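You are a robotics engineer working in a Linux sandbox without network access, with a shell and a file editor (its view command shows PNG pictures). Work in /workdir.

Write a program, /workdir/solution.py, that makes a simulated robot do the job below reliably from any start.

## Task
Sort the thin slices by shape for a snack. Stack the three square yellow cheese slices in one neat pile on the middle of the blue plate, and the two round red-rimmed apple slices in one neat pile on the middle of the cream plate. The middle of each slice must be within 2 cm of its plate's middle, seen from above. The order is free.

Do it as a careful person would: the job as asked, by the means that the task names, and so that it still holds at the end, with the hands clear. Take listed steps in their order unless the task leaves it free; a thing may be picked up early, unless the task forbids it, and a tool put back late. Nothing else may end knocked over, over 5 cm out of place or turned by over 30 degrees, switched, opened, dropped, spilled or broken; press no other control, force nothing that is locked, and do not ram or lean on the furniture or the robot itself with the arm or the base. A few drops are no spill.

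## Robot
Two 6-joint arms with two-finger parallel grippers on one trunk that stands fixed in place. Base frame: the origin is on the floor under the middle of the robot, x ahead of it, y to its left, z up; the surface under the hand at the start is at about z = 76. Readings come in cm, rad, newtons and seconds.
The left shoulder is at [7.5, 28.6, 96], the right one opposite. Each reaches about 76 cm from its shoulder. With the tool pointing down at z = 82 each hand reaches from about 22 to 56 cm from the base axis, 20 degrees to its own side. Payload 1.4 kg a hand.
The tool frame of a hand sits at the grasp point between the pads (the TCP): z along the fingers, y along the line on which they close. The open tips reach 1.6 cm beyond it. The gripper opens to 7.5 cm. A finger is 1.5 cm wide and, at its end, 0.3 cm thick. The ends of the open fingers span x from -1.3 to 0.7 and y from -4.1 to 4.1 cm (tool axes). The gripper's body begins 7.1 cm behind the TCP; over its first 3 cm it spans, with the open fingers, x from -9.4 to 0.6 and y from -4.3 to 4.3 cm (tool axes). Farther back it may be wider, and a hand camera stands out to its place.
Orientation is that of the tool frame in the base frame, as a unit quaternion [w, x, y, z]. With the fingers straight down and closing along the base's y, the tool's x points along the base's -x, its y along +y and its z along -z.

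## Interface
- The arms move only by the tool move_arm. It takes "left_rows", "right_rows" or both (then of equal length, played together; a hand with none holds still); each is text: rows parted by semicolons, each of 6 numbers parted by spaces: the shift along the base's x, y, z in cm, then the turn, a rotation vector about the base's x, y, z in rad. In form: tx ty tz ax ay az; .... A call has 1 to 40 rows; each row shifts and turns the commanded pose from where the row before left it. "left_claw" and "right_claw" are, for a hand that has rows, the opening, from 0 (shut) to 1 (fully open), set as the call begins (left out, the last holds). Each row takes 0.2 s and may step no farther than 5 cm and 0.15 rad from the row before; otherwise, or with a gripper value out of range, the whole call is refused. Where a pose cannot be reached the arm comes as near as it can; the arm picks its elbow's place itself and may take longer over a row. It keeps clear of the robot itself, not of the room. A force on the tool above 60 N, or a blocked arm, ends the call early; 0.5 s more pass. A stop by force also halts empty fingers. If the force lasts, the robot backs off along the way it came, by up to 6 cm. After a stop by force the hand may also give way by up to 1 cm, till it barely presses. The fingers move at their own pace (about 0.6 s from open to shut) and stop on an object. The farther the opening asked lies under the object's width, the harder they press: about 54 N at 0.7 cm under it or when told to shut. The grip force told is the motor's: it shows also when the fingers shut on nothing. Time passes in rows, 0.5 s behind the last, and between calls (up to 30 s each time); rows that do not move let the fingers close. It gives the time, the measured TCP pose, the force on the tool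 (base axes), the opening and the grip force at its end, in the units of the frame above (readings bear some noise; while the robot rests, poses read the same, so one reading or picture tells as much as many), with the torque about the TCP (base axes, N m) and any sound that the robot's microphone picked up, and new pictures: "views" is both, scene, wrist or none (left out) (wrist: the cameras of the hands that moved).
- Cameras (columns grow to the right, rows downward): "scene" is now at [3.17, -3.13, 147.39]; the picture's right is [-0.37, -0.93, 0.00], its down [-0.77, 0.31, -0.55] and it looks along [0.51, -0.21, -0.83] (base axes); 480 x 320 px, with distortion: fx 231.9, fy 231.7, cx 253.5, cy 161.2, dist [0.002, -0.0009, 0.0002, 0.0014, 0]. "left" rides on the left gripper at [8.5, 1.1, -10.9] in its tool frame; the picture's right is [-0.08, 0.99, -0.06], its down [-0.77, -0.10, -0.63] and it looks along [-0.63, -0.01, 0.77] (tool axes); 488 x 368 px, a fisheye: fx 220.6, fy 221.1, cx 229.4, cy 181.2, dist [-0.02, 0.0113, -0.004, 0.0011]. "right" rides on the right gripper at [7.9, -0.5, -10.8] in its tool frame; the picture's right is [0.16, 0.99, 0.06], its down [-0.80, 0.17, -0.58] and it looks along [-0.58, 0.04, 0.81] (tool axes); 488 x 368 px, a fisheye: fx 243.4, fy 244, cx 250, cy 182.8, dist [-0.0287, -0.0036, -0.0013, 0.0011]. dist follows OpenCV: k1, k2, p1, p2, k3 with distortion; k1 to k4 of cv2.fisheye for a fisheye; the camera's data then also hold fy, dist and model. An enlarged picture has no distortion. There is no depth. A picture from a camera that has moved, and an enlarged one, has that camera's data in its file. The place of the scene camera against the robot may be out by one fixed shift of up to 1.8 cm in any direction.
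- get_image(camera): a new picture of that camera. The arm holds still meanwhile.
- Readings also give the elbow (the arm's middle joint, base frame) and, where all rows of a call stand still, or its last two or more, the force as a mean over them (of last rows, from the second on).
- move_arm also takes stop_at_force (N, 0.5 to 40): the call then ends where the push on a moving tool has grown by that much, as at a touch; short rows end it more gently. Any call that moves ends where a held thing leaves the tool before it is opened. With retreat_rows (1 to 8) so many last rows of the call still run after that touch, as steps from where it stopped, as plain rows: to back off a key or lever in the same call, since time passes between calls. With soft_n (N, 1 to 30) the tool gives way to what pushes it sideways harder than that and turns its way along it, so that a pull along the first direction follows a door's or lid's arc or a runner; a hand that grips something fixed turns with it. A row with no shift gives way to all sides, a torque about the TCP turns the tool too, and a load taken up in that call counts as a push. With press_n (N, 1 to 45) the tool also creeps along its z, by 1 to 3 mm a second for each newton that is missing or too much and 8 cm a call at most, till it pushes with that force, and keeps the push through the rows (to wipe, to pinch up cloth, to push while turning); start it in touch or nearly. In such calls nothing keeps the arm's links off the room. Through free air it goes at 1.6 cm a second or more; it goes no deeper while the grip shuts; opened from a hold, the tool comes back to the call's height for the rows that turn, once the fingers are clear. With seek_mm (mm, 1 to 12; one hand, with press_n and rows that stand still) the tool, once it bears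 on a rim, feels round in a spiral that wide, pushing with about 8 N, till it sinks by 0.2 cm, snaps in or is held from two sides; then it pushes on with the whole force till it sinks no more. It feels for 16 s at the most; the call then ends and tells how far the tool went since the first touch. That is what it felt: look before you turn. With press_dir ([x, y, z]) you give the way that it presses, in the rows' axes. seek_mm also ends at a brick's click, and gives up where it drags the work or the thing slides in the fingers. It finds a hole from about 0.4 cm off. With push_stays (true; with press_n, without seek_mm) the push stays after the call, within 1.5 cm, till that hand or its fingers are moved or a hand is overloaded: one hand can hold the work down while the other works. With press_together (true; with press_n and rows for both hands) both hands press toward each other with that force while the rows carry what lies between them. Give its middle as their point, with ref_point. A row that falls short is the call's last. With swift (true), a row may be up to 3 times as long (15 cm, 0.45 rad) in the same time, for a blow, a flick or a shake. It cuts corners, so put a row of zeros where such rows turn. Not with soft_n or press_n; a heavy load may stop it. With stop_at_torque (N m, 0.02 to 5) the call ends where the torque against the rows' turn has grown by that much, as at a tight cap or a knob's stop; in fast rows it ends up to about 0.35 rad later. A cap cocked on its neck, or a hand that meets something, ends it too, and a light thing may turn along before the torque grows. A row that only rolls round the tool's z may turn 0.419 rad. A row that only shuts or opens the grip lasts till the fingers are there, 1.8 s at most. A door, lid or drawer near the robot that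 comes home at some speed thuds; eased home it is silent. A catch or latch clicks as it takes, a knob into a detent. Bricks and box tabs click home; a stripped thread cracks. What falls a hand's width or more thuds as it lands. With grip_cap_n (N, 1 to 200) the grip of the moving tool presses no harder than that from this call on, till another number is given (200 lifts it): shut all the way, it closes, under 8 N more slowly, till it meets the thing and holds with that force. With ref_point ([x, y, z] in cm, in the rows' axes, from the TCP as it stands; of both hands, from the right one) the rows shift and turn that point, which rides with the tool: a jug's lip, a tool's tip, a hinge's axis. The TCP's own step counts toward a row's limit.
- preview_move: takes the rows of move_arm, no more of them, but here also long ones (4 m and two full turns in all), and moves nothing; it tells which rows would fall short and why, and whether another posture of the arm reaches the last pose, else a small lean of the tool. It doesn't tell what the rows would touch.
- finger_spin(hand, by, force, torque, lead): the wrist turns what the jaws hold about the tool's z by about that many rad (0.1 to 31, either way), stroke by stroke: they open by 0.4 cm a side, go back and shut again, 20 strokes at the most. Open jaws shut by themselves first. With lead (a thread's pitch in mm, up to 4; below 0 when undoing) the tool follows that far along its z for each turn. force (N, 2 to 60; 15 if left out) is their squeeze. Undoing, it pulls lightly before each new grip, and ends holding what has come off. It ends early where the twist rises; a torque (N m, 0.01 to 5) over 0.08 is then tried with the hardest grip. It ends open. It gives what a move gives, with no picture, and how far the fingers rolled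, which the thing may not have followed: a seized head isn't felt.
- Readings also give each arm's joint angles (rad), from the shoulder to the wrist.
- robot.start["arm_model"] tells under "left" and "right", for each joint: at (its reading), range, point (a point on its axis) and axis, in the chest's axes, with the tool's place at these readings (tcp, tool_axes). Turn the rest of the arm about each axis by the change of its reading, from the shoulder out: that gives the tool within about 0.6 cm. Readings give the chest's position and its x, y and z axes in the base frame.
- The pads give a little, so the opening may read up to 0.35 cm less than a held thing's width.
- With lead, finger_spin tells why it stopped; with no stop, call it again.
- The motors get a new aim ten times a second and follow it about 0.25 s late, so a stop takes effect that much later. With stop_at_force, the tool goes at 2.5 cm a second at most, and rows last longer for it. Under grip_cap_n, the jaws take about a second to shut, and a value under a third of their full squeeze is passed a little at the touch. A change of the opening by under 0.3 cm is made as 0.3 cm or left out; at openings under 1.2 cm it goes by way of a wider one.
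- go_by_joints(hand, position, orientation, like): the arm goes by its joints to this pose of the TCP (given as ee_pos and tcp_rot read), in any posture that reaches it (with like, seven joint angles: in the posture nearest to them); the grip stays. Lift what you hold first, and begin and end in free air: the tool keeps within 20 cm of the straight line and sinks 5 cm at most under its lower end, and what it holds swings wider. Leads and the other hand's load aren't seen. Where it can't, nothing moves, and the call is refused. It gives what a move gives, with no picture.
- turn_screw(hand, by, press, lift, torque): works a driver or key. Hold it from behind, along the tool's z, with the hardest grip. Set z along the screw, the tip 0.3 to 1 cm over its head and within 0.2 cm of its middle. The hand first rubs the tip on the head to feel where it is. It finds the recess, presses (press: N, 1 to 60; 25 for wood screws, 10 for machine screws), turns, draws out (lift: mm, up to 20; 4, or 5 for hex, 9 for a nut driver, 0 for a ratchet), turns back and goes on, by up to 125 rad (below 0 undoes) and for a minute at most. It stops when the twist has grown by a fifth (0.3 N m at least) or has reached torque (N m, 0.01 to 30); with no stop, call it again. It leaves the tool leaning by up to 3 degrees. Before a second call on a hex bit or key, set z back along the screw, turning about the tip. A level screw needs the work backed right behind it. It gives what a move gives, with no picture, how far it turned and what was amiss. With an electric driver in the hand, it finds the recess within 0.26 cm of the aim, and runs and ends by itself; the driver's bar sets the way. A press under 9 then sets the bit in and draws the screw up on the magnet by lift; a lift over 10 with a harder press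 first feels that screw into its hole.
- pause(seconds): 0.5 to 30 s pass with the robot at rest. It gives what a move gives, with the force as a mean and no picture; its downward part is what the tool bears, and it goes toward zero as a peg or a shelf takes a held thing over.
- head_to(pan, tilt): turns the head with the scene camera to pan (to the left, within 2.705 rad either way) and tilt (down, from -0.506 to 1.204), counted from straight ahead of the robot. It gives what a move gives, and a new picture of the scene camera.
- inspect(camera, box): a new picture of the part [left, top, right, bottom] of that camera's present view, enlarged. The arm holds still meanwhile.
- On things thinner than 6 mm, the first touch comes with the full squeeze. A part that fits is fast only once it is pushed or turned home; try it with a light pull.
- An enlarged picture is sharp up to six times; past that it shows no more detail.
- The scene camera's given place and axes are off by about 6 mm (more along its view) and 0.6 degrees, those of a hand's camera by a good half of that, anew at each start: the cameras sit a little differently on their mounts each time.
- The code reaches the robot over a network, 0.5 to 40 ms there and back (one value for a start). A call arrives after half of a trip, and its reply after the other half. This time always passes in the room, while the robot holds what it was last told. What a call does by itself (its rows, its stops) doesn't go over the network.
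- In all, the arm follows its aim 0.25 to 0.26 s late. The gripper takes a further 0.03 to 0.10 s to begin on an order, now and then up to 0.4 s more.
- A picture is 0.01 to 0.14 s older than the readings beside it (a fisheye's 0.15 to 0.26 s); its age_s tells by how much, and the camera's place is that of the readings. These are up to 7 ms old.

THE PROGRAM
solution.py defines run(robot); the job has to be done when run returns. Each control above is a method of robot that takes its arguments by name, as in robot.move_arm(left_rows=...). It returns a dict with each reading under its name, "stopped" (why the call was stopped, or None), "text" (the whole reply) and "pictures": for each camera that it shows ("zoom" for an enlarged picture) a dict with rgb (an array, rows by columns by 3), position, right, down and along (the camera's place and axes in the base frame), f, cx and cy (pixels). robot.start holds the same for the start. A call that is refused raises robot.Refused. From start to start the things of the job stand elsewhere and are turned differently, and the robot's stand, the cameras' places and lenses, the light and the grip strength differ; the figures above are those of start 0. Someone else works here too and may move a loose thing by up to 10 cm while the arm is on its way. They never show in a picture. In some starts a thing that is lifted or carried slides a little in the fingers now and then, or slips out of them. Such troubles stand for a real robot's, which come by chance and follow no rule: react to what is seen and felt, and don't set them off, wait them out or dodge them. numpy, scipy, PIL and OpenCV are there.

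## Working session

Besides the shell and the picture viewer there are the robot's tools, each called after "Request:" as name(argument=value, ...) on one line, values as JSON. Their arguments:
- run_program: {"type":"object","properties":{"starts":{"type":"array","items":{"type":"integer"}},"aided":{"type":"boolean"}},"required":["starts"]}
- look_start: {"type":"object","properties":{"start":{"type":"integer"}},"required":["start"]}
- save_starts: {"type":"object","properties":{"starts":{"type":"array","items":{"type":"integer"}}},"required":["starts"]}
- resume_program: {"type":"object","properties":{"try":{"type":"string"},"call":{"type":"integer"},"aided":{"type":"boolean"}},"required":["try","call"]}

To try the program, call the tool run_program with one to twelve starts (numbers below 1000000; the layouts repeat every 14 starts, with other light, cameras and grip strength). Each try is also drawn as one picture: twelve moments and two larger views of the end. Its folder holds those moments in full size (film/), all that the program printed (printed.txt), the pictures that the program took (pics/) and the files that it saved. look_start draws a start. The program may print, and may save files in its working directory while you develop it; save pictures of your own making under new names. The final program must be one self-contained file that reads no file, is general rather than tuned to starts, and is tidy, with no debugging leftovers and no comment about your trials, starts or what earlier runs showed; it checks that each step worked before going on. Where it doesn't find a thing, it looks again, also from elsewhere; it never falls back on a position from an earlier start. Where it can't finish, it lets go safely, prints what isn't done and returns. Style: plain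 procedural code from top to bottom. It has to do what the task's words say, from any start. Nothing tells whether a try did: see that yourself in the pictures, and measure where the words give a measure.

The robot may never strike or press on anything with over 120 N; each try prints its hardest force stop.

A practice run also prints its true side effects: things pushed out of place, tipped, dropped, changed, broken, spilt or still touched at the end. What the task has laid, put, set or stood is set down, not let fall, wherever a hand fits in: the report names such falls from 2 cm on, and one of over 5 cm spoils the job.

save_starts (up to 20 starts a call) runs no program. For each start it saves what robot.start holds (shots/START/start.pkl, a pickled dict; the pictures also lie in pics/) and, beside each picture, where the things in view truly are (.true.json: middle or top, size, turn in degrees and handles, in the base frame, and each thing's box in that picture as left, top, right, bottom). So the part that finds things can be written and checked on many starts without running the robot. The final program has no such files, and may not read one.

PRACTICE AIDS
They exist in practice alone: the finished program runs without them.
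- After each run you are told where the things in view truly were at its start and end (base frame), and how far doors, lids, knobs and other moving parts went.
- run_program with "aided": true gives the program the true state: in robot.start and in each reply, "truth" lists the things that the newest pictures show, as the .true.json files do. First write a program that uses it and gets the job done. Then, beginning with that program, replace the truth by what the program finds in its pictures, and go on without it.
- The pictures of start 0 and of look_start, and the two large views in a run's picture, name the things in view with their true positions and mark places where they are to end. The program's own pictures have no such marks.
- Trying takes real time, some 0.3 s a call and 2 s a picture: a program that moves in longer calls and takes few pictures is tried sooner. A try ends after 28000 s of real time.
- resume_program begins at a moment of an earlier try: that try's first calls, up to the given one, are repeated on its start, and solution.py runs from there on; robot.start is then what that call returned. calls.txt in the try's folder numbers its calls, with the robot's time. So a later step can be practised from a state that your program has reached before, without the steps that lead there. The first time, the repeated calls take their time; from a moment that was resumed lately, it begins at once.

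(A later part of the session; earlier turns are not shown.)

```bash
cd /workdir && ls && wc -l src/*.py dev.py exp.py rp.py lib.py && cat src/a_head.py src/b_vision.py
```

```text
base.py
dev.py
exp.py
feat.pkl
fing.py
fing2.py
geo.py
lib.py
m_scene.png
m_w.png
mont.py
o.png
o2.png
old
ov.py
pics
rp.py
runs
shots
show.py
solution.py
src
start0
t1.py
t2.py
t3.py
t4.py
t5.py
t6.py
t7.py
   54 src/a_head.py
  321 src/b_vision.py
  135 src/c_arm.py
   89 src/d_look.py
  166 src/e_plan.py
  178 src/f_job.py
   44 dev.py
   54 exp.py
   27 rp.py
   25 lib.py
 1093 total
"""Stack the cheese slices on the blue plate and the apple slices on the cream plate.

The head camera tells roughly where everything lies. The hand cameras, calibrated against
their own fingertips, then measure each slice and plate relative to the hand.

Lengths are in cm, in the base's axes but with the table at z = 0. The pose of a slice or
plate is that of the middle of its top face or rim.
"""
import cv2
import numpy as np
from scipy.ndimage import gaussian_filter1d, maximum_filter, uniform_filter1d
from scipy.spatial.transform import Rotation

UP = np.array([0.0, 0.0, 1.0])
TABLE_GUESS = 76.0

SLICES = {"cheese": 3, "apple": 2}
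PLATE_FOR = {"cheese": "blue", "apple": "cream"}
CHEESE_HALF = np.array([2.9, 2.6])
APPLE_RADIUS = 3.2
FLESH_RADIUS = 2.96
PLATE_RADIUS = 9.55
PLATE_FLOOR = 0.4
PLATE_PROFILE = [5.2, 6.9, PLATE_RADIUS], [PLATE_FLOOR, 1.7, 2.15]
HEIGHT = {"cheese": 0.8, "apple": 0.9, "blue": 2.15, "cream": 2.15}
PILE_TOP = 2.8
# Mixes of red, green and blue in which each kind stands out from what is around it.
CHANNEL = {"cheese": [0.5, 0.9, -0.6], "apple": [-0.3, 1.2, 0.1],
           "blue": [-1.0, 0.0, 1.0], "cream": [0.2, 0.4, 0.4]}
FAR = 28.0
FLAT = 0.09

# The gripper in tool axes, a finger's y counted from its pad outward: the finger's outline
# as the hand's camera sees it, and the corners of the parts that hide the table from it.
OPEN = 7.5
FINGER = np.array([[0.68, 1.36, -2.67], [0.68, 0.745, -1.19], [0.68, 0.26, 1.53],
                   [0.68, 0.0, 1.53], [-0.61, 0.0, 1.53], [-2.64, 0.0, -1.27]])
FINGER_ROOT = np.array([[0.68, 0.75, -1.2], [-2.64, 0.0, -1.27], [0.68, 0.0, -1.2], [0.68, 2.8, -5.6],
                        [-6.5, 0.0, -6.5], [0.68, 0.0, -7.5], [0.68, 2.8, -7.5]])
PALM = np.array([[x, y, z] for x in (0.6, -9.4) for y in (-5, 5) for z in (-6.8, -12)])
TIP = FINGER[3]
LENS = np.array([8.5, 0.0, -10.9])

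SIDE = {"left": 1, "right": -1}
JOINTS = [0, 1, 3, 4, 5, 6]
# How far each joint's aim has to lead it before it moves, and the error that is let stand.
PLAY = np.array([0.001, 0.008, 0.004, 0.002, 0.001, 0.001])
DEAD = np.array([0.0015, 0.0015, 0.0015, 0.002, 0.003, 0.005])

MIDDLE = np.array([34.0, 0.0, 0.0])
HOVER = 7.0
CARRY = 4.2
TIP_GAP = 0.2
GRIP_N = 5


# ---------------------------------------------------------------- geometry

def turn(vector):
    return cv2.Rodrigues(np.asarray(vector, float))[0]


def turn_vector(matrix):
    return Rotation.from_matrix(matrix).as_rotvec()


def yaw_of(rot):
    return np.arctan2(rot[1, 0], rot[0, 0])


def tilt_between(a, b):
    return np.arccos(np.clip(a[:, 2] @ b[:, 2], -1, 1))


def apart(a, b):
    """Distance seen from above."""
    return np.hypot(a[0] - b[0], a[1] - b[1])


def along_chain(corners, counts):
    """Evenly spread points on a chain of corners, and the chain's direction at each."""
    points, tangents = [], []
    for a, b, n in zip(corners[:-1], corners[1:], counts):
        points.append(a + (b - a) * ((np.arange(n) + 0.5) / n)[:, None])
        tangents.append(np.tile((b - a) / np.linalg.norm(b - a), (n, 1)))
    return np.vstack(points), np.vstack(tangents)


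def outline(kind):
    """Points and directions round a thing's top, anticlockwise, in its own frame."""
    if kind == "cheese":
        signs = np.array([[1, 1], [-1, 1], [-1, -1], [1, -1], [1, 1]])
        return along_chain(np.c_[signs * CHEESE_HALF, np.zeros(5)], [16] * 4)
    radius, n = (FLESH_RADIUS, 64) if kind == "apple" else (PLATE_RADIUS, 128)
    a = np.arange(n) * 2 * np.pi / n
    return radius * np.c_[np.cos(a), np.sin(a), 0 * a], np.c_[-np.sin(a), np.cos(a), 0 * a]


def finger_outline(width):
    corners = FINGER + [0, width / 2, 0]
    points, tangents = along_chain(corners, [6, 14, 3, 6, 14])
    return np.vstack([points, points * [1, -1, 1]]), np.vstack([tangents, tangents * [-1, 1, -1]])


# ---------------------------------------------------------------- seeing

def camera_of(picture):
    u, _, vt = np.linalg.svd(np.array([picture["right"], picture["down"], picture["along"]], float).T)
    cam = dict(picture, axes=u @ vt, position=np.array(picture["position"], float))
    cam["image"] = cv2.GaussianBlur(picture["rgb"].astype(np.float32), (0, 0), 0.6)
    cam["blocked"] = np.zeros(picture["rgb"].shape[:2], np.float32)
    return cam


def project(cam, points):
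    x, y, z = np.moveaxis((points - cam["position"]) @ cam["axes"], -1, 0)
    k = cam.get("dist")
    if cam.get("model") == "fisheye":
        r = np.hypot(x, y) + 1e-9
        t = np.arctan2(r, z)
        scale = t * np.polyval([k[3], k[2], k[1], k[0], 1], t * t) / r
        a, b = x * scale, y * scale
    else:
        a, b = x / np.maximum(z, 0.1), y / np.maximum(z, 0.1)
        if k is not None:
            r2 = np.minimum(a * a + b * b, 3.0)
            scale = np.polyval([k[4], k[1], k[0], 1], r2)
            a, b = (a * scale + 2 * k[2] * a * b + k[3] * (r2 + 2 * a * a),
                    b * scale + 2 * k[3] * a * b + k[2] * (r2 + 2 * b * b))
    return np.stack([cam["f"] * a + cam["cx"], cam.get("fy", cam["f"]) * b + cam["cy"]], -1)


def sample(image, pixels):
    pixels = pixels.astype(np.float32).reshape(len(pixels), -1, 2)
    return cv2.remap(image, pixels, None, cv2.INTER_LINEAR, borderMode=cv2.BORDER_REPLICATE)


def in_view(cam, pixels):
    rows, columns = cam["blocked"].shape
    inside = np.all((pixels > 3) & (pixels < [columns - 4, rows - 4]), axis=-1)
    if cam.get("model") == "fisheye":
        inside &= np.hypot(pixels[..., 0] - cam["cx"], pixels[..., 1] - cam["cy"]) < 0.93 * cam["f"]
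    return inside & (sample(cam["blocked"], pixels).reshape(inside.shape) == 0)


def block(cam, points):
    """Mark the part of the picture that a body with these corners hides."""
    hull = cv2.convexHull(np.round(project(cam, points)).astype(np.int32))
    cv2.fillConvexPoly(cam["blocked"], hull, 1.0)
    cv2.polylines(cam["blocked"], [hull], True, 1.0, 7)


def pixels_and_normals(cam, points, tangents):
    pixels = project(cam, points)
    ahead = project(cam, points + 0.01 * tangents) - pixels
    ahead /= np.linalg.norm(ahead, axis=1)[:, None] + 1e-12
    return pixels, np.c_[-ahead[:, 1], ahead[:, 0]]


def find_edges(cam, pixels, normals, reach, innermost):
    """How far out along each normal the picture's edge lies, and how strong it is."""
    steps = np.arange(-reach - 2, reach + 2.01, 0.25)
    colours = sample(cam["image"], pixels[:, None] + steps[:, None] * normals[:, None])
    slope = 4 * gaussian_filter1d(uniform_filter1d(colours, 3, axis=0), 2.0, axis=1, order=1)
    strength = np.linalg.norm(slope, axis=2)
    peaks = (strength >= np.roll(strength, 1, 1)) & (strength > np.roll(strength, -1, 1))
    strength = (strength * peaks)[:, 8:-8]
    steps = steps[8:-8]
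    if innermost:
        best = np.argmax(strength >= np.maximum(4.0, 0.22 * strength.max(1))[:, None], axis=1)
    else:
        best = np.argmax(strength * np.exp(-0.5 * (steps / reach) ** 2), axis=1)
    return steps[best], strength[np.arange(len(best)), best]


def fit_outline(cam, model, pos, rot, spread, reaches, innermost=False):
    """Move a rigid outline onto the picture's edges.

    spread tells how far it may shift (x, y, z) and turn (about x, y, z) from the given pose;
    reaches, how far from the outline an edge is sought in each round.
    """
    first_pos, first_rot = pos, rot
    prior = np.diag(1 / np.square(spread))
    for reach in reaches:
        per_cm = cam["f"] / np.linalg.norm(pos - cam["position"])
        pixels, normals = pixels_and_normals(cam, pos + model[0] @ rot.T, model[1] @ rot.T)
        offsets, strength = find_edges(cam, pixels, normals, max(2.0, reach * per_cm), innermost)
        edges = pixels + offsets[:, None] * normals
        visible = in_view(cam, pixels)
        usable = visible & (strength > 2.5)
        slack = max(0.7, 0.06 * per_cm)
        for width in (3, 2, 1):
            arms = model[0] @ rot.T
            pixels = project(cam, pos + arms)
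            misses = np.sum((edges - pixels) * normals, axis=1)
            by_shift = np.stack([np.sum((project(cam, pos + arms + 0.01 * axis) - pixels) * normals, axis=1)
                                 for axis in np.eye(3)], axis=1) / 0.01
            jacobian = np.hstack([by_shift, np.cross(arms, by_shift)])
            scale = max(slack, width * reach * per_cm / 5)
            weights = usable / (1 + (misses / scale) ** 2) ** 2 / (3 * slack) ** 2
            strayed = np.r_[pos - first_pos, turn_vector(rot @ first_rot.T)]
            step = np.linalg.solve(jacobian.T * weights @ jacobian + prior,
                                   jacobian.T @ (weights * misses) - prior @ strayed)
            pos, rot = pos + step[:3], turn(step[3:]) @ rot
    agreement = usable / (1 + (misses / slack) ** 2)
    return {"pos": pos, "rot": rot, "seen": visible.mean(),
            "support": np.sum(agreement > 0.3) / max(visible.sum(), 1),
            "merit": (agreement.sum() - strayed @ prior @ strayed) / max(visible.sum(), 1)}


def propose(cam, kind, centre, half, heights, level, count):
    """The likeliest poses of a kind in a square around centre, on planes at these heights."""
    cell = 0.5 if kind in ("blue", "cream") else 0.25
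    points, tangents = outline(kind)
    size = int(np.linalg.norm(points, axis=1).max() / cell) + 2
    ticks = np.arange(-int(half / cell) - size, int(half / cell) + size + 1) * cell
    yaws = np.radians(np.arange(0, 180, 10) if kind == "cheese" else [0])
    found = []
    for height in heights:
        grid = centre + np.stack(np.broadcast_arrays(ticks[:, None], ticks, height), -1) @ level.T
        pixels = project(cam, grid)
        plane = np.log(sample(cam["image"], pixels) + 25) @ np.float32(CHANNEL[kind])
        plane = cv2.GaussianBlur(plane, (0, 0), 1.0)
        slopes = np.array(np.gradient(plane))
        slopes *= in_view(cam, pixels) / (np.hypot(*slopes) + 0.04)
        scores = []
        for yaw in yaws:
            rot = turn(yaw * UP)
            cells = tuple((np.round(points @ rot.T / cell)[:, :2].astype(int) + size).T)
            inward = np.cross(UP, tangents @ rot.T)
            score = 0
            for axis in (0, 1):
                kernel = np.zeros((2 * size + 1,) * 2, np.float32)
                np.add.at(kernel, cells, inward[:, axis] / len(points))
                score = score + cv2.filter2D(slopes[axis], -1, kernel)
            scores.append(score[size:-size, size:-size])
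        best = np.max(scores, axis=0)
        for i, j in np.argwhere((best == maximum_filter(best, size)) & (best > 0.1)):
            yaw = yaws[np.argmax([score[i, j] for score in scores])]
            found.append((best[i, j], grid[i + size, j + size], level @ turn(yaw * UP)))
    kept = []
    for _, pos, rot in sorted(found, key=lambda f: -f[0]):
        near = size * cell * 0.6 * cam["f"] / np.linalg.norm(pos - cam["position"])
        if all(np.linalg.norm(project(cam, pos) - project(cam, other)) > near * 0.6 for other, _ in kept):
            kept.append((pos, rot))
        if len(kept) == count:
            break
    return kept


def measure(cam, kind, pos, rot, tilt_spread, height_spread=2.0):
    """Fit a thing's pose from a guess. The cheese is not quite square: try it both ways."""
    spread = [2.0, 2.0, height_spread, tilt_spread, tilt_spread, 0.3]
    fits = [fit_outline(cam, outline(kind), pos, rot @ turn(angle * UP), spread,
                        (0.55, 0.4, 0.25, 0.2, 0.15), innermost=kind in SLICES)
            for angle in ((0, np.pi / 2) if kind == "cheese" else (0,))]
    thing = dict(max(fits, key=lambda fit: fit["merit"]), kind=kind)
    thing["range"] = np.linalg.norm(thing["pos"] - cam["position"])
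    return thing


def looks_right(cam, thing):
    """Whether a fitted outline has the edges and the colours of its kind."""
    kind = thing["kind"]
    if thing["seen"] < 0.45 or thing["support"] < (0.75 if kind in SLICES else 0.55):
        return False
    arms = outline(kind)[0] @ thing["rot"].T
    pixels = project(cam, thing["pos"] + arms[:, None] * np.c_[[0.5, 0.75, 0.85, 1.0, 1.04, 1.08, 1.15]])
    rings = np.log(sample(cam["image"], pixels) + 10)[in_view(cam, pixels).all(axis=1)]
    if len(rings) < 16:
        return False
    inside = np.median(rings[:, 2], axis=0)
    contrast = inside - np.median(rings[:, 6], axis=0)
    yellow = (inside[0] + inside[1]) / 2 - inside[2]
    if kind not in SLICES:
        blue = contrast[2] - contrast[0] - 2 * yellow
        return blue > 0.55 if kind == "blue" else blue < 0.35 and contrast[1] > 0.3
    red_rim = np.median((rings[:, 3:6, 0] - rings[:, 3:6, 1]).max(axis=1)) - (inside[0] - inside[1])
    even = np.percentile(np.ptp(rings[:, :2] - inside, axis=2), 70) < 0.2
    if kind == "apple":
        return even and yellow > 0.12 and red_rim > 0.06
    return even and yellow > 0.28 and np.abs(contrast).max() > 0.1


def find(cam, centre, half, expected, tilt_spread):
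    """The plates and slices in a square round centre, on a table that is about at z = 0."""
    above = cam["position"][2]
    fits = []
    for kind in HEIGHT:
        lowest = 1.06 * (above - HEIGHT[kind])
        highest = max(3.0, 0.96 * (above - (PILE_TOP if kind in SLICES else HEIGHT[kind])))
        heights = above - lowest / 1.08 ** np.arange(np.clip(np.log(lowest / highest) / 0.077 + 1, 1, 8))
        guesses = [(thing["pos"], thing["rot"]) for thing in expected
                   if thing["kind"] == kind and in_view(cam, project(cam, thing["pos"][None]))[0]]
        guesses += propose(cam, kind, centre * [1, 1, 0], half, heights, np.eye(3), 6 if kind in SLICES else 3)
        fits += [measure(cam, kind, pos, rot, tilt_spread) for pos, rot in guesses]
    things = []
    for thing in sorted(fits, key=lambda fit: -fit["merit"]):
        upright = thing["rot"][2, 2] > (0.8 if thing["kind"] in SLICES else 0.96)
        on_table = abs(thing["pos"][2] - 1.5) < 2.5 + 0.12 * thing["range"]
        if upright and on_table and looks_right(cam, thing) and not any(twins(cam, thing, t) for t in things):
            things.append(thing)
    return things


def twins(cam, thing, other):
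    """Whether two fits in one picture stand for the same thing."""
    if thing["kind"] not in SLICES or other["kind"] not in SLICES:
        return thing["kind"] == other["kind"]
    gap = np.linalg.norm(project(cam, thing["pos"]) - project(cam, other["pos"]))
    return gap < 1.6 * cam["f"] / thing["range"]


def plate_under(thing, things):
    """The plate that a slice lies on or leans on, if any."""
    for other in things:
        if other["kind"] not in SLICES and apart(thing["pos"], other["pos"]) < PLATE_RADIUS + 1.5:
            return other
    return None


def level(cam, things, known, pivot, tilt_spread):
    """Turn about pivot and lift the camera and its things till they rest on z = 0.

    Returns that turn and that lift.
    """
    rows, misses, spreads = list(np.eye(3)), [0, 0, 0], [tilt_spread, tilt_spread, 2.0]
    for thing in things:
        if thing["kind"] in SLICES and (thing["seen"] < 0.8 or plate_under(thing, things + known)):
            continue
        x, y, _ = thing["pos"] - pivot
        rows += [[y, -x, 1], [0, 1, 0], [-1, 0, 0]]
        misses += [HEIGHT[thing["kind"]] - thing["pos"][2], -thing["rot"][0, 2], -thing["rot"][1, 2]]
        doubt = (1.0 if thing["kind"] in SLICES else 0.5) / (thing["seen"] * thing["support"]) ** 2
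        spreads += [0.05 + 0.012 * doubt * (cam["position"][2] + 0.3 * thing["range"])]
        spreads += [0.0013 * doubt * thing["range"]] * 2
    rows, misses = np.array(rows) / np.c_[spreads], np.array(misses) / spreads
    weights = np.ones(len(rows))
    for _ in range(8):
        best = np.linalg.solve(rows.T * weights @ rows, rows.T @ (weights * misses))
        weights[3:] = 1 / (1 + ((rows @ best - misses)[3:] / 1.5) ** 2)
    tilt, lift = turn([best[0], best[1], 0]), best[2] * UP
    cam["position"], cam["axes"] = pivot + lift + tilt @ (cam["position"] - pivot), tilt @ cam["axes"]
    for thing in things:
        thing["pos"], thing["rot"] = pivot + lift + tilt @ (thing["pos"] - pivot), tilt @ thing["rot"]
    return tilt, lift


def lay_flat(cam, things, known):
    """Take out small tilts, and the heights of far things, which one picture tells poorly."""
    for thing in things:
        far = thing["range"] > FAR or (thing["kind"] in SLICES and thing["seen"] < 0.8)
        if far or thing["kind"] not in SLICES or thing["rot"][2, 2] > np.cos(FLAT):
            thing["rot"] = turn(yaw_of(thing["rot"]) * UP)
        if far:
            piled = thing["kind"] in SLICES and plate_under(thing, things + known)
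            height = 2.0 if piled else HEIGHT[thing["kind"]]
            ray = thing["pos"] - cam["position"]
            thing["pos"] = thing["pos"] + ray * (height - thing["pos"][2]) / ray[2]


def merge(cam, things, known):
    """The things just seen, and those known before that this picture says nothing against."""
    kept = []
    for old in known:
        same = [thing for thing in things if thing["kind"] == old["kind"]]
        if old["kind"] in SLICES:
            shown = in_view(cam, project(cam, old["pos"] + outline(old["kind"])[0] @ old["rot"].T)).mean()
            missed = shown > 0.8 and np.linalg.norm(old["pos"] - cam["position"]) < 22
            gone = missed or any(apart(old["pos"], thing["pos"]) < 4.5 for thing in same)
        else:
            gone = bool(same)
        if not gone:
            kept.append(dict(old, fresh=False))
    return [dict(thing, fresh=True) for thing in things] + kept
```

```bash
cd /workdir && cat src/c_arm.py src/d_look.py
```

```text
# ---------------------------------------------------------------- the arms

def new_arm(robot, hand):
    """An arm's state. offset and skew lead from its readings to where the tool truly is."""
    arm = {"robot": robot, "hand": hand, "model": robot.start["arm_model"][hand],
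           "chest": np.array(robot.start["chest position"], float),
           "offset": -TABLE_GUESS * UP, "skew": np.eye(3), "camera_shifts": [], "held": None}
    read(arm, robot.start)
    arm["aim"] = arm["read"]
    return arm


def read(arm, reply):
    hand = arm["hand"]
    w, x, y, z = reply[hand + "_tcp_rot"]
    arm["read"] = np.array(reply[hand + "_ee_pos"], float), Rotation.from_quat([x, y, z, w]).as_matrix()
    arm["joints"] = np.array(reply[hand + "_joint angles"], float)[JOINTS]
    arm["width"] = reply[hand + "_width"]


def tool_pose(arm):
    return arm["read"][0] + arm["offset"], arm["skew"] @ arm["read"][1]


def as_read(arm, pose):
    return pose[0] - arm["offset"], arm["skew"].T @ pose[1]


def jacobian_of(arm):
    model = arm["model"]
    rot, shift, axes, points = np.eye(3), arm["chest"], [], []
    for j, angle in zip(JOINTS, arm["joints"]):
        axes.append(rot @ model["axis"][j])
        points.append(rot @ model["point"][j] + shift)
        rot = turn(axes[-1] * (angle - model["at"][j])) @ rot
        shift = points[-1] - rot @ model["point"][j]
    return np.vstack([np.cross(axes, arm["read"][0] - np.array(points)).T, np.array(axes).T])


def difference(pose, other):
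    return np.r_[pose[0] - other[0], turn_vector(pose[1] @ other[1].T)]


def raised(pose, height):
    return pose[0] + height * UP, pose[1]


def between(first, last, shares):
    step = difference(last, first)
    return [(first[0] + s * step[:3], turn(s * step[3:]) @ first[1]) for s in shares]


def tool_axes(heading, pitch):
    """Fingers down, leaning by pitch toward heading, and closing level across it."""
    return turn(heading * UP) @ turn([0, np.pi - pitch, 0])


def heading_of(rot):
    return np.arctan2(-rot[0, 1], rot[1, 1])


def rows_through(arm, aims):
    rows = [difference(b, a) for a, b in zip([arm["aim"]] + aims, aims)]
    return {arm["hand"] + "_rows": "; ".join(" ".join(f"{v:.5f}" for v in row) for row in rows)}


def reachable(arm, poses):
    reply = arm["robot"].preview_move(**rows_through(arm, [as_read(arm, pose) for pose in poses]))
    return "short" not in reply["text"]


def play_rows(arm, aims, **options):
    """Move the arm's aim through these poses; tells whether it went all the way."""
    reply = arm["robot"].move_arm(**rows_through(arm, aims), **options)
    read(arm, reply)
    whole = not reply["stopped"] and "out of reach" not in reply["text"]
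    arm["aim"] = aims[-1] if whole else arm["read"]
    return whole


def set_fingers(arm, opening):
    play_rows(arm, [arm["aim"]], grip_cap_n=GRIP_N, **{arm["hand"] + "_claw": opening})


def glide(arm, pose, pace=3.5):
    """Go straight to a pose, easing in and out."""
    aim = as_read(arm, pose)
    step = difference(aim, arm["aim"])
    n = int(np.ceil(1.6 * max(np.linalg.norm(step[:3]) / pace * 1.15, np.linalg.norm(step[3:]) / 0.14))) + 1
    aims = between(arm["aim"], aim, (1 - np.cos(np.pi * np.arange(1, n + 1) / n)) / 2)
    return all(play_rows(arm, aims[i:i + 40]) for i in range(0, n, 40))


def is_at(arm, pose, slack=1.0):
    """Whether the tool is at a pose; along its heading it may be off the most."""
    miss = difference(pose, tool_pose(arm))
    along = miss[:3] @ turn(heading_of(pose[1]) * UP)
    return np.all(np.abs(along) < slack * np.array([0.2, 0.12, 0.12])) and np.linalg.norm(miss[3:]) < slack * 0.02


def settle(arm, pose, slack=1.0):
    """Come to a pose in short, slow moves, each joint's aim leading it by what its friction takes."""
    goal = as_read(arm, pose)
    for _ in range(7):
        if is_at(arm, pose, slack):
            break
        jacobian = jacobian_of(arm)
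        wanted = np.linalg.solve(jacobian, difference(goal, arm["read"]))
        lead = np.linalg.solve(jacobian, difference(arm["aim"], arm["read"]))
        way = np.sign(wanted)
        lead = np.where(np.abs(wanted) > DEAD, 0.8 * wanted + way * np.clip(way * lead, PLAY, 0.03), lead)
        extra = jacobian @ (lead - wanted)
        aim = goal[0] + extra[:3], turn(extra[3:]) @ goal[1]
        step = difference(aim, arm["aim"])
        n = int(min(40, 2 + max(np.linalg.norm(step[:3]) / 0.4, np.linalg.norm(step[3:]) / 0.03)))
        if not play_rows(arm, between(arm["aim"], aim, np.arange(1, n + 1) / n)):
            return False
    return True


def rise(arm, height):
    """Take the fingertips straight up to this height, the first bit with care."""
    pose = tool_pose(arm)
    way = height - (pose[0] + pose[1] @ TIP)[2]
    if way > 0.5:
        return settle(arm, raised(pose, min(way, 1.4)), 3.0) and glide(arm, raised(pose, way), 1.5)
    return True


def park(arm):
    """Take the hand up and aside, out of the head camera's view of the table."""
    rise(arm, HOVER)
    glide(arm, (np.array([25.0, 45.0 * SIDE[arm["hand"]], 22.0]), tool_axes(0.3 * SIDE[arm["hand"]], 0.0)))


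# ---------------------------------------------------------------- looking

def survey(robot, arms, views):
    """What the head camera finds, zoomed in, from each of these pans and tilts."""
    known = []
    for pan, tilt in views:
        wide = camera_of(robot.head_to(pan=pan, tilt=tilt)["pictures"]["scene"])
        half = wide["f"] * np.array([0.525, 0.35])
        box = np.round(np.r_[[wide["cx"], wide["cy"]] - half, [wide["cx"], wide["cy"]] + half])
        cam = camera_of(robot.inspect(camera="scene", box=box.astype(int).tolist())["pictures"]["zoom"])
        cam["position"] = cam["position"] - TABLE_GUESS * UP
        centre = cam["position"] - cam["axes"][:, 2] * cam["position"][2] / cam["axes"][2, 2]
        things = find(cam, centre, 42, [], 0.02)
        things = [thing for thing in things if abs(thing["pos"][2] - 1.5) < 6]
        _, lift = level(cam, things, known, centre, 0.01)
        lay_flat(cam, things, known)
        known = merge(cam, things, known)
        for arm in arms:
            if not arm.get("levelled"):
                arm["offset"] = lift - TABLE_GUESS * UP
    return known


def calibrate(arm, picture):
    """Note how far off the open fingers show from where the camera's data put them."""
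    cam, (pos, rot) = camera_of(picture), arm["read"]
    model = finger_outline(arm["width"])
    points = pos + model[0] @ rot.T
    normals = pixels_and_normals(cam, points, model[1] @ rot.T)[1]
    shifts = np.mgrid[-1:1:21j, -1:1:21j, -2.1:2.1:15j].reshape(3, -1).T @ cam["axes"].T
    pixels = project(cam, points + shifts[:, None])
    edges = np.linalg.norm(sample(cam["image"], pixels + normals) - sample(cam["image"], pixels - normals), axis=2)
    shift = shifts[np.argmax(np.sqrt(edges).mean(axis=1))]
    fit = fit_outline(cam, model, pos + shift, rot, [1, 1, 1, 0.001, 0.001, 0.001], (0.2, 0.12, 0.1))
    if fit["support"] > 0.75:
        arm["camera_shifts"].append((fit["pos"] - pos) @ rot)


def hand_camera(arm, picture):
    """The hand's camera where it truly is, with the gripper masked out."""
    cam, (pos, rot) = camera_of(picture), tool_pose(arm)
    shift = np.median(arm["camera_shifts"] or [np.zeros(3)], axis=0)
    cam["position"] = pos + arm["skew"] @ (cam["position"] - arm["read"][0]) - rot @ shift
    cam["axes"] = arm["skew"] @ cam["axes"]
    for part in (FINGER[1:], FINGER_ROOT):
        for side in (1, -1):
            block(cam, pos + ((part + [0, arm["width"] / 2, 0]) * [1, side, 1]) @ rot.T)
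    block(cam, pos + PALM @ rot.T)
    return cam


def in_hand(pose, thing):
    """A thing's pose in the frame of a tool at this pose."""
    return {"kind": thing["kind"], "pos": (thing["pos"] - pose[0]) @ pose[1], "rot": pose[1].T @ thing["rot"]}


def track_held(arm, cam):
    """Measure how the slice sits in the fingers now, and mask it out of the picture."""
    (pos, rot), kind = tool_pose(arm), arm["held"]["kind"]
    held = {"kind": kind, "pos": pos + rot @ arm["held"]["pos"], "rot": rot @ arm["held"]["rot"]}
    guesses = [(held["pos"], held["rot"])] + propose(cam, kind, held["pos"], 2.0, (-0.4, 0, 0.4), held["rot"], 2)
    fits = [measure(cam, kind, *guess, 0.15, 0.5) for guess in guesses]
    fits = [fit for fit in fits if looks_right(cam, fit) and np.linalg.norm(fit["pos"] - held["pos"]) < 2.5]
    held = max(fits, key=lambda fit: fit["merit"], default=held)
    arm["held"] = in_hand((pos, rot), held)
    top = 1.1 * outline(kind)[0]
    block(cam, held["pos"] + np.vstack([top, top - HEIGHT[kind] * UP]) @ held["rot"].T)


def look(arm, known):
    """Look with the hand's camera, correct where the tool is thought to be, and update the things."""
    reply = arm["robot"].move_arm(**rows_through(arm, [arm["aim"]]), views="wrist")
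    read(arm, reply)
    picture = reply["pictures"][arm["hand"]]
    if arm["width"] > OPEN - 0.2 and len(arm["camera_shifts"]) < 5:
        calibrate(arm, picture)
    for _ in range(2):
        cam, pivot = hand_camera(arm, picture), tool_pose(arm)[0]
        if arm["held"]:
            track_held(arm, cam)
        things = find(cam, pivot, 22, known, 0.08)
        tilt, lift = level(cam, things, known, pivot, 0.05)
        arm["skew"], arm["offset"], arm["levelled"] = tilt @ arm["skew"], arm["offset"] + lift, True
        if tilt[2, 2] > np.cos(0.035) and abs(lift[2]) < 0.6:
            break
    lay_flat(cam, things, known)
    return merge(cam, things, known)
```

```bash
cd /workdir && cat src/e_plan.py src/f_job.py
```

```text
# ---------------------------------------------------------------- planning

def strain(arm, pose):
    """How awkward a pose is for the arm, from its elbow's and wrist's angles; inf out of reach."""
    pos, rot = as_read(arm, pose)
    wrist = pos + rot @ [-4.4, 0, -16.65] - arm["chest"] - [6, 30 * SIDE[arm["hand"]], 0]
    plane = turn(np.arctan2(wrist[1], wrist[0]) * UP)
    wrist, rot = wrist @ plane, plane.T @ rot
    lean = np.arctan2(rot[0, 2], -rot[2, 2])
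    ahead, above = wrist[0] - 2 - 7.4 * np.sin(lean), wrist[2] + 7.4 * np.cos(lean)
    bend = 2 * np.arccos(min(np.hypot(ahead, above) / 51.6, 1))
    droop = np.pi / 2 + np.arctan2(above, ahead) - bend / 2 - lean
    front = np.array([np.cos(lean), 0, np.sin(lean)])
    roll = np.arctan2(front @ rot[:, 1], -front @ rot[:, 0])
    if not 0.35 < bend < 2.5 or droop > 1.7 or abs(roll) > 1.8:
        return np.inf
    return (0.6 / bend) ** 2 + (roll / 1.2) ** 4 + (bend / 2.2) ** 8 + 10 * max(droop - 1.55, 0)


def room(things, points, slope):
    """How far the lowest point is above the things; beside a thing its top falls off at this slope."""
    least = np.inf
    for thing in things:
        local = (points - thing["pos"]) @ thing["rot"]
        radius = np.hypot(local[:, 0], local[:, 1])
        if thing["kind"] == "cheese":
            beside = np.linalg.norm(np.maximum(np.abs(local[:, :2]) - CHEESE_HALF, 0), axis=1)
        else:
            beside = np.maximum(radius - (APPLE_RADIUS if thing["kind"] == "apple" else PLATE_RADIUS), 0)
        top = 0 if thing["kind"] in SLICES else np.interp(radius, *PLATE_PROFILE) - HEIGHT[thing["kind"]]
        least = min(least, np.min(local[:, 2] - top + slope * beside))
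    return least


def crowding(things, pose):
    """How near the open fingers and the camera come to these things; inf where they would touch."""
    points = pose[0] + np.vstack([finger_outline(OPEN)[0], LENS]) @ pose[1].T
    points[-1, 2] -= 2.4
    near = [thing for thing in things if apart(thing["pos"], pose[0]) < 26]
    if room(near, points, 4.0) < -0.15:
        return np.inf
    return 8 * max(0.15 - room(near, points, 0.6), 0)


def grasp_pose(thing, heading, pitch):
    """The tool's pose that takes a slice by its edges; for cheese, by the sides nearest the heading."""
    angle = heading - yaw_of(thing["rot"])
    if thing["kind"] == "cheese":
        angle = np.round(angle / (np.pi / 2)) * np.pi / 2
    frame = thing["rot"] @ turn(angle * UP)
    rot = frame @ tool_axes(0, pitch)
    return thing["pos"] + frame @ [0.85 * pitch - 0.65, 0, TIP_GAP - HEIGHT[thing["kind"]]] - rot @ TIP, rot


def put_pose(held, top, yaw):
    """The tool's pose that lays the held slice flat, turned by yaw, the middle of its top at top."""
    rot = turn(yaw * UP) @ held["rot"].T
    return top - rot @ held["pos"], rot


def best_put(arm, held, top, pile_yaw, things):
    """The least cost and its yaw of laying the held slice there, cheese square with its pile."""
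    options = [(np.inf, 0.0)]
    for step in range(24):
        yaw = (pile_yaw or 0.0) + step * np.pi / 12
        askew = 0 if pile_yaw is None or step % 12 == 0 else 0.7 if step % 6 == 0 else 8
        pose = put_pose(held, top, yaw)
        options.append((askew + max(strain(arm, pose), strain(arm, raised(pose, 3.5))), yaw))
    others = [thing for thing in things if apart(thing["pos"], top) > 2.5]
    for cost, yaw in sorted(options):
        if cost < np.inf and crowding(others, put_pose(held, top, yaw)) < np.inf:
            return cost, yaw
    return np.inf, 0.0


def ways(arms, things, thing, top, pile_yaw):
    """Each arm's best way, at each lean of the tool, to take a slice and lay it at top."""
    others = [other for other in things if other is not thing]
    step = np.pi / 2 if thing["kind"] == "cheese" else np.pi / 12
    found = []
    for arm in arms:
        for pitch in np.radians(np.arange(5, 41, 5)):
            grasps = []
            for heading in yaw_of(thing["rot"]) + np.arange(0, 6.2, step):
                pose = grasp_pose(thing, heading, pitch)
                cost = max(strain(arm, pose), strain(arm, raised(pose, HOVER)))
                if cost < np.inf:
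                    cost += crowding(others, pose) + sum(
                        3 for pos, rot in arm["failed"] if apart(pos, pose[0]) < 5 and np.trace(rot.T @ pose[1]) > 2.9)
                    grasps.append((cost, heading, pose))
            for cost, heading, pose in sorted(grasps, key=lambda grasp: grasp[0])[:2]:
                held = in_hand(pose, thing)
                put_cost, yaw = best_put(arm, held, top, pile_yaw, others)
                cost += put_cost + 4 * pitch ** 2 + (pitch / 0.62) ** 8
                if cost < np.inf:
                    found.append({"cost": cost, "arm": arm, "thing": thing, "heading": heading, "pitch": pitch,
                                  "grasp": pose, "put": put_pose(held, top, yaw)})
    return found


def plate_for(kind, things):
    return next((thing for thing in things if thing["kind"] == PLATE_FOR[kind]), None)


def lying_on(plate, things):
    return [thing for thing in things if thing["kind"] in SLICES and plate_under(thing, [plate])]


def free_spot(job, things, kind):
    """A clear place on the table, among where things have lain, that both hands reach well."""
    hull = cv2.convexHull(np.float32(job["table"]))
    spots = []
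    for x, y in np.mgrid[-12:13:2, -20:21:2].reshape(2, -1).T + MIDDLE[:2]:
        if cv2.pointPolygonTest(hull, (x, y), True) > 3:
            top = np.array([x, y, HEIGHT[kind]])
            spots.append((apart(top, MIDDLE) + 10 * max(2 - clearance(things, top), 0), top))
    return min(spots, key=lambda spot: spot[0])[1]


def clearance(things, top):
    """The gap between the things and the open fingers round a slice at this place."""
    return min([apart(top, thing["pos"]) - 4.3 - (3.9 if thing["kind"] in SLICES else PLATE_RADIUS)
                for thing in things], default=np.inf)


def next_place(job, things, kind):
    """Where the top of a kind's next slice belongs, and the yaw of the cheese under it."""
    plate = plate_for(kind, things)
    pile = lying_on(plate, things)
    height = PLATE_FLOOR + (job["count"][kind] + 1) * HEIGHT[kind] - HEIGHT[plate["kind"]]
    return plate["pos"] + height * UP, yaw_of(pile[0]["rot"]) if pile and kind == "cheese" else None


def loose_slices(job, things):
    """The slices that aren't the top of a tidy pile on their own plate."""
    return [thing for thing in things if thing["kind"] in SLICES and
            (thing["kind"] in job["untidy"] or apart(thing["pos"], plate_for(thing["kind"], things)["pos"]) > 2.5)]


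def plan(job, things, choices, arms):
    """The best move of one of these slices: onto its pile, or to where a hand can do that better."""
    loose = loose_slices(job, things)
    moves = []
    for thing in choices:
        kind, others = thing["kind"], [other for other in things if other is not thing]
        if any(other["kind"] in SLICES and apart(other["pos"], thing["pos"]) < 5
               and other["pos"][2] > thing["pos"][2] + 0.3 for other in others):
            continue
        blocked = any(other is not thing for other in lying_on(plate_for(kind, things), loose))
        in_the_way = plate_under(thing, things) is not None
        place, spot = next_place(job, others, kind), free_spot(job, others, kind)
        found = [] if blocked else [dict(way, spot=None) for way in ways(arms, things, thing, *place)]
        if in_the_way or (not blocked and apart(spot, thing["pos"]) > 5):
            there = dict(thing, pos=spot, rot=turn(0.3 * UP))
            onward = min([way["cost"] for way in ways(job["arms"], others, there, *place)], default=np.inf)
            onward = min(onward, 20) if in_the_way else onward
            found += [dict(way, spot=spot, cost=way["cost"] + onward + 2)
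                      for way in ways(arms, things, thing, spot, None) if onward < np.inf]
        moves += [dict(move, cost=move["cost"] - 30 * in_the_way) for move in found]
    for move in sorted(moves, key=lambda move: move["cost"])[:40]:
        grasp, put = move["grasp"], move["put"]
        if reachable(move["arm"], [raised(grasp, HOVER), grasp, raised(grasp, CARRY), raised(put, 3.5), put]):
            return move
    return None


# ---------------------------------------------------------------- the job

def found_again(things, old, within):
    """The freshly seen thing of this kind nearest to where it was."""
    near = [thing for thing in things
            if thing["fresh"] and thing["kind"] == old["kind"] and apart(thing["pos"], old["pos"]) < within]
    return min(near, key=lambda thing: apart(thing["pos"], old["pos"]), default=None)


def check_pile(job, things, kind):
    """Count a pile by its height and see that it is tidy; False if the picture doesn't tell."""
    plate = plate_for(kind, things)
    pile = lying_on(plate, things)
    if not plate["fresh"] or not all(thing["fresh"] for thing in pile):
        return False
    tidy = all(thing["kind"] == kind and apart(thing["pos"], plate["pos"]) < 1.0
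               and thing["rot"][2, 2] > np.cos(FLAT) for thing in pile)
    job["untidy"] = job["untidy"] - {kind} if tidy else job["untidy"] | {kind}
    if pile:
        floor = plate["pos"][2] - HEIGHT[plate["kind"]] + PLATE_FLOOR
        job["count"][kind] = max(1, round((max(thing["pos"][2] for thing in pile) - floor) / HEIGHT[kind]))
    else:
        job["count"][kind] = 0
    return True


def approach(job, things, move):
    """Hover over the slice and plan anew from what the hand sees, till that plan is the one at hand."""
    arm = move["arm"]
    for _ in range(3):
        hover = raised(move["grasp"], HOVER)
        if not glide(arm, hover):
            break
        things = look(arm, things)
        choices = [thing for thing in loose_slices(job, things)
                   if thing["fresh"] and apart(thing["pos"], move["thing"]["pos"]) < 5.5]
        move = plan(job, things, choices, [arm])
        if move is None:
            break
        if apart(move["grasp"][0], hover[0]) < 4 and np.trace(move["grasp"][1].T @ hover[1]) > 2.85:
            return things, move
    return things, None


def pick(things, move):
    """Lower the open fingers round the slice, looking at each step, and take it. None if that fails."""
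    arm, thing = move["arm"], move["thing"]
    if not glide(arm, raised(grasp_pose(thing, move["heading"], move["pitch"]), 3.0), 1.5):
        return None
    for height in (1.5, 0.0):
        for _ in range(4):
            grasp = grasp_pose(thing, move["heading"], move["pitch"])
            if height == 0 and not settle(arm, raised(grasp, min(0.8, (tool_pose(arm)[0] - grasp[0])[2])), 1.3):
                return None
            if not settle(arm, raised(grasp, height)):
                return None
            things = look(arm, things)
            thing = found_again(things, thing, 1.5)
            if thing is None:
                return None
            if is_at(arm, raised(grasp_pose(thing, move["heading"], move["pitch"]), height), 1.6):
                break
        else:
            if not is_at(arm, raised(grasp_pose(thing, move["heading"], move["pitch"]), height), 3.0):
                return None
    arm["held"] = in_hand(tool_pose(arm), thing)
    set_fingers(arm, 0.0)
    if not (holding(arm) and rise(arm, CARRY + TIP_GAP) and holding(arm)):
        return None
    return [other for other in things if other is not thing]


def holding(arm):
    return 4.4 < arm["width"] < 6.9


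def carry(job, arm, things, spot):
    """Bring the held slice over its pile, or over a spot on the table, as the hand now sees it.

    Returns the things and the place and yaw to lay it at, or no place if it can't be laid there.
    """
    kind = arm["held"]["kind"]
    for round_ in range(5):
        top, pile_yaw = next_place(job, things, kind) if spot is None else (spot, None)
        cost, yaw = best_put(arm, arm["held"], top, pile_yaw, things)
        if cost == np.inf:
            break
        over = put_pose(arm["held"], top * [1, 1, 0] + (CARRY + HEIGHT[kind]) * UP, yaw)
        miss = difference(over, tool_pose(arm))
        if round_ > 0 and np.linalg.norm(miss[:3]) < 3.5 and np.linalg.norm(miss[3:]) < 0.3:
            return things, (top, yaw)
        if not (glide(arm, over, 2.5) and holding(arm)):
            break
        things = look(arm, things)
        if spot is None and (not check_pile(job, things, kind) or kind in job["untidy"]):
            break
        if spot is not None and clearance(things, spot) < 0.3:
            spot = free_spot(job, things, kind)
    return things, None


def lay_down(arm, things, top, yaw):
    """Lower the held slice to this place, following the plate if it is on one, and let go."""
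    kind = arm["held"]["kind"]
    plate = plate_under({"pos": top}, things)
    over = put_pose(arm["held"], top, yaw)
    if not glide(arm, raised(over, (tool_pose(arm)[0] - over[0])[2]), 1.5):
        return None
    for height in (1.4, 0.12):
        for _ in range(3):
            if not (settle(arm, raised(put_pose(arm["held"], top, yaw), height)) and holding(arm)):
                return None
            things = look(arm, things)
            seen = plate and found_again(things, plate, 15)
            if seen:
                if apart(seen["pos"], plate["pos"]) > 1.5:
                    return None
                top, plate = top + seen["pos"] - plate["pos"], seen
            if is_at(arm, raised(put_pose(arm["held"], top, yaw), height), 2.0):
                break
    let_go(arm)
    return things + [{"kind": kind, "pos": top, "rot": turn(yaw * UP), "fresh": False}]


def let_go(arm):
    set_fingers(arm, 1.0)
    arm["held"] = None
    rise(arm, HOVER)


def put(job, arm, things, spot):
    """Lay the held slice where it is meant to go, or failing that on the table, and look at it."""
    kind = arm["held"]["kind"]
    for attempt in range(5):
        things, place = carry(job, arm, things, spot)
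        laid = place and lay_down(arm, things, *place)
        if laid:
            things = look(arm, laid)
            if spot is None:
                job["count"][kind] += 1
                check_pile(job, things, kind)
            return
        if not holding(arm):
            return
        rise(arm, CARRY + TIP_GAP)
        if place is None or attempt > 1:
            spot = free_spot(job, things, kind)


def make_move(job, things, move):
    arm, tried = move["arm"], move["grasp"]
    things, move = approach(job, things, move)
    things = move and pick(things, move)
    if things is None:
        arm["failed"].append(move["grasp"] if move else tried)
    else:
        put(job, arm, things, move["spot"])
    let_go(arm)
    park(arm)


def run(robot):
    arms = [new_arm(robot, hand) for hand in SIDE]
    job = {"arms": arms, "count": dict.fromkeys(SLICES, 0), "untidy": set(), "table": []}
    for arm in arms:
        arm["failed"] = []
        calibrate(arm, robot.start["pictures"][arm["hand"]])
        park(arm)
    for _ in range(12):
        things = survey(robot, arms, [(0.0, 1.1)])
        job["table"] += [point[:2] for thing in things for point in thing["pos"] + outline(thing["kind"])[0][::8] @ thing["rot"].T]
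        move = plan(job, things, loose_slices(job, things), arms)
        if move is None:
            break
        make_move(job, things, move)
    print(job["count"], job["untidy"])
```

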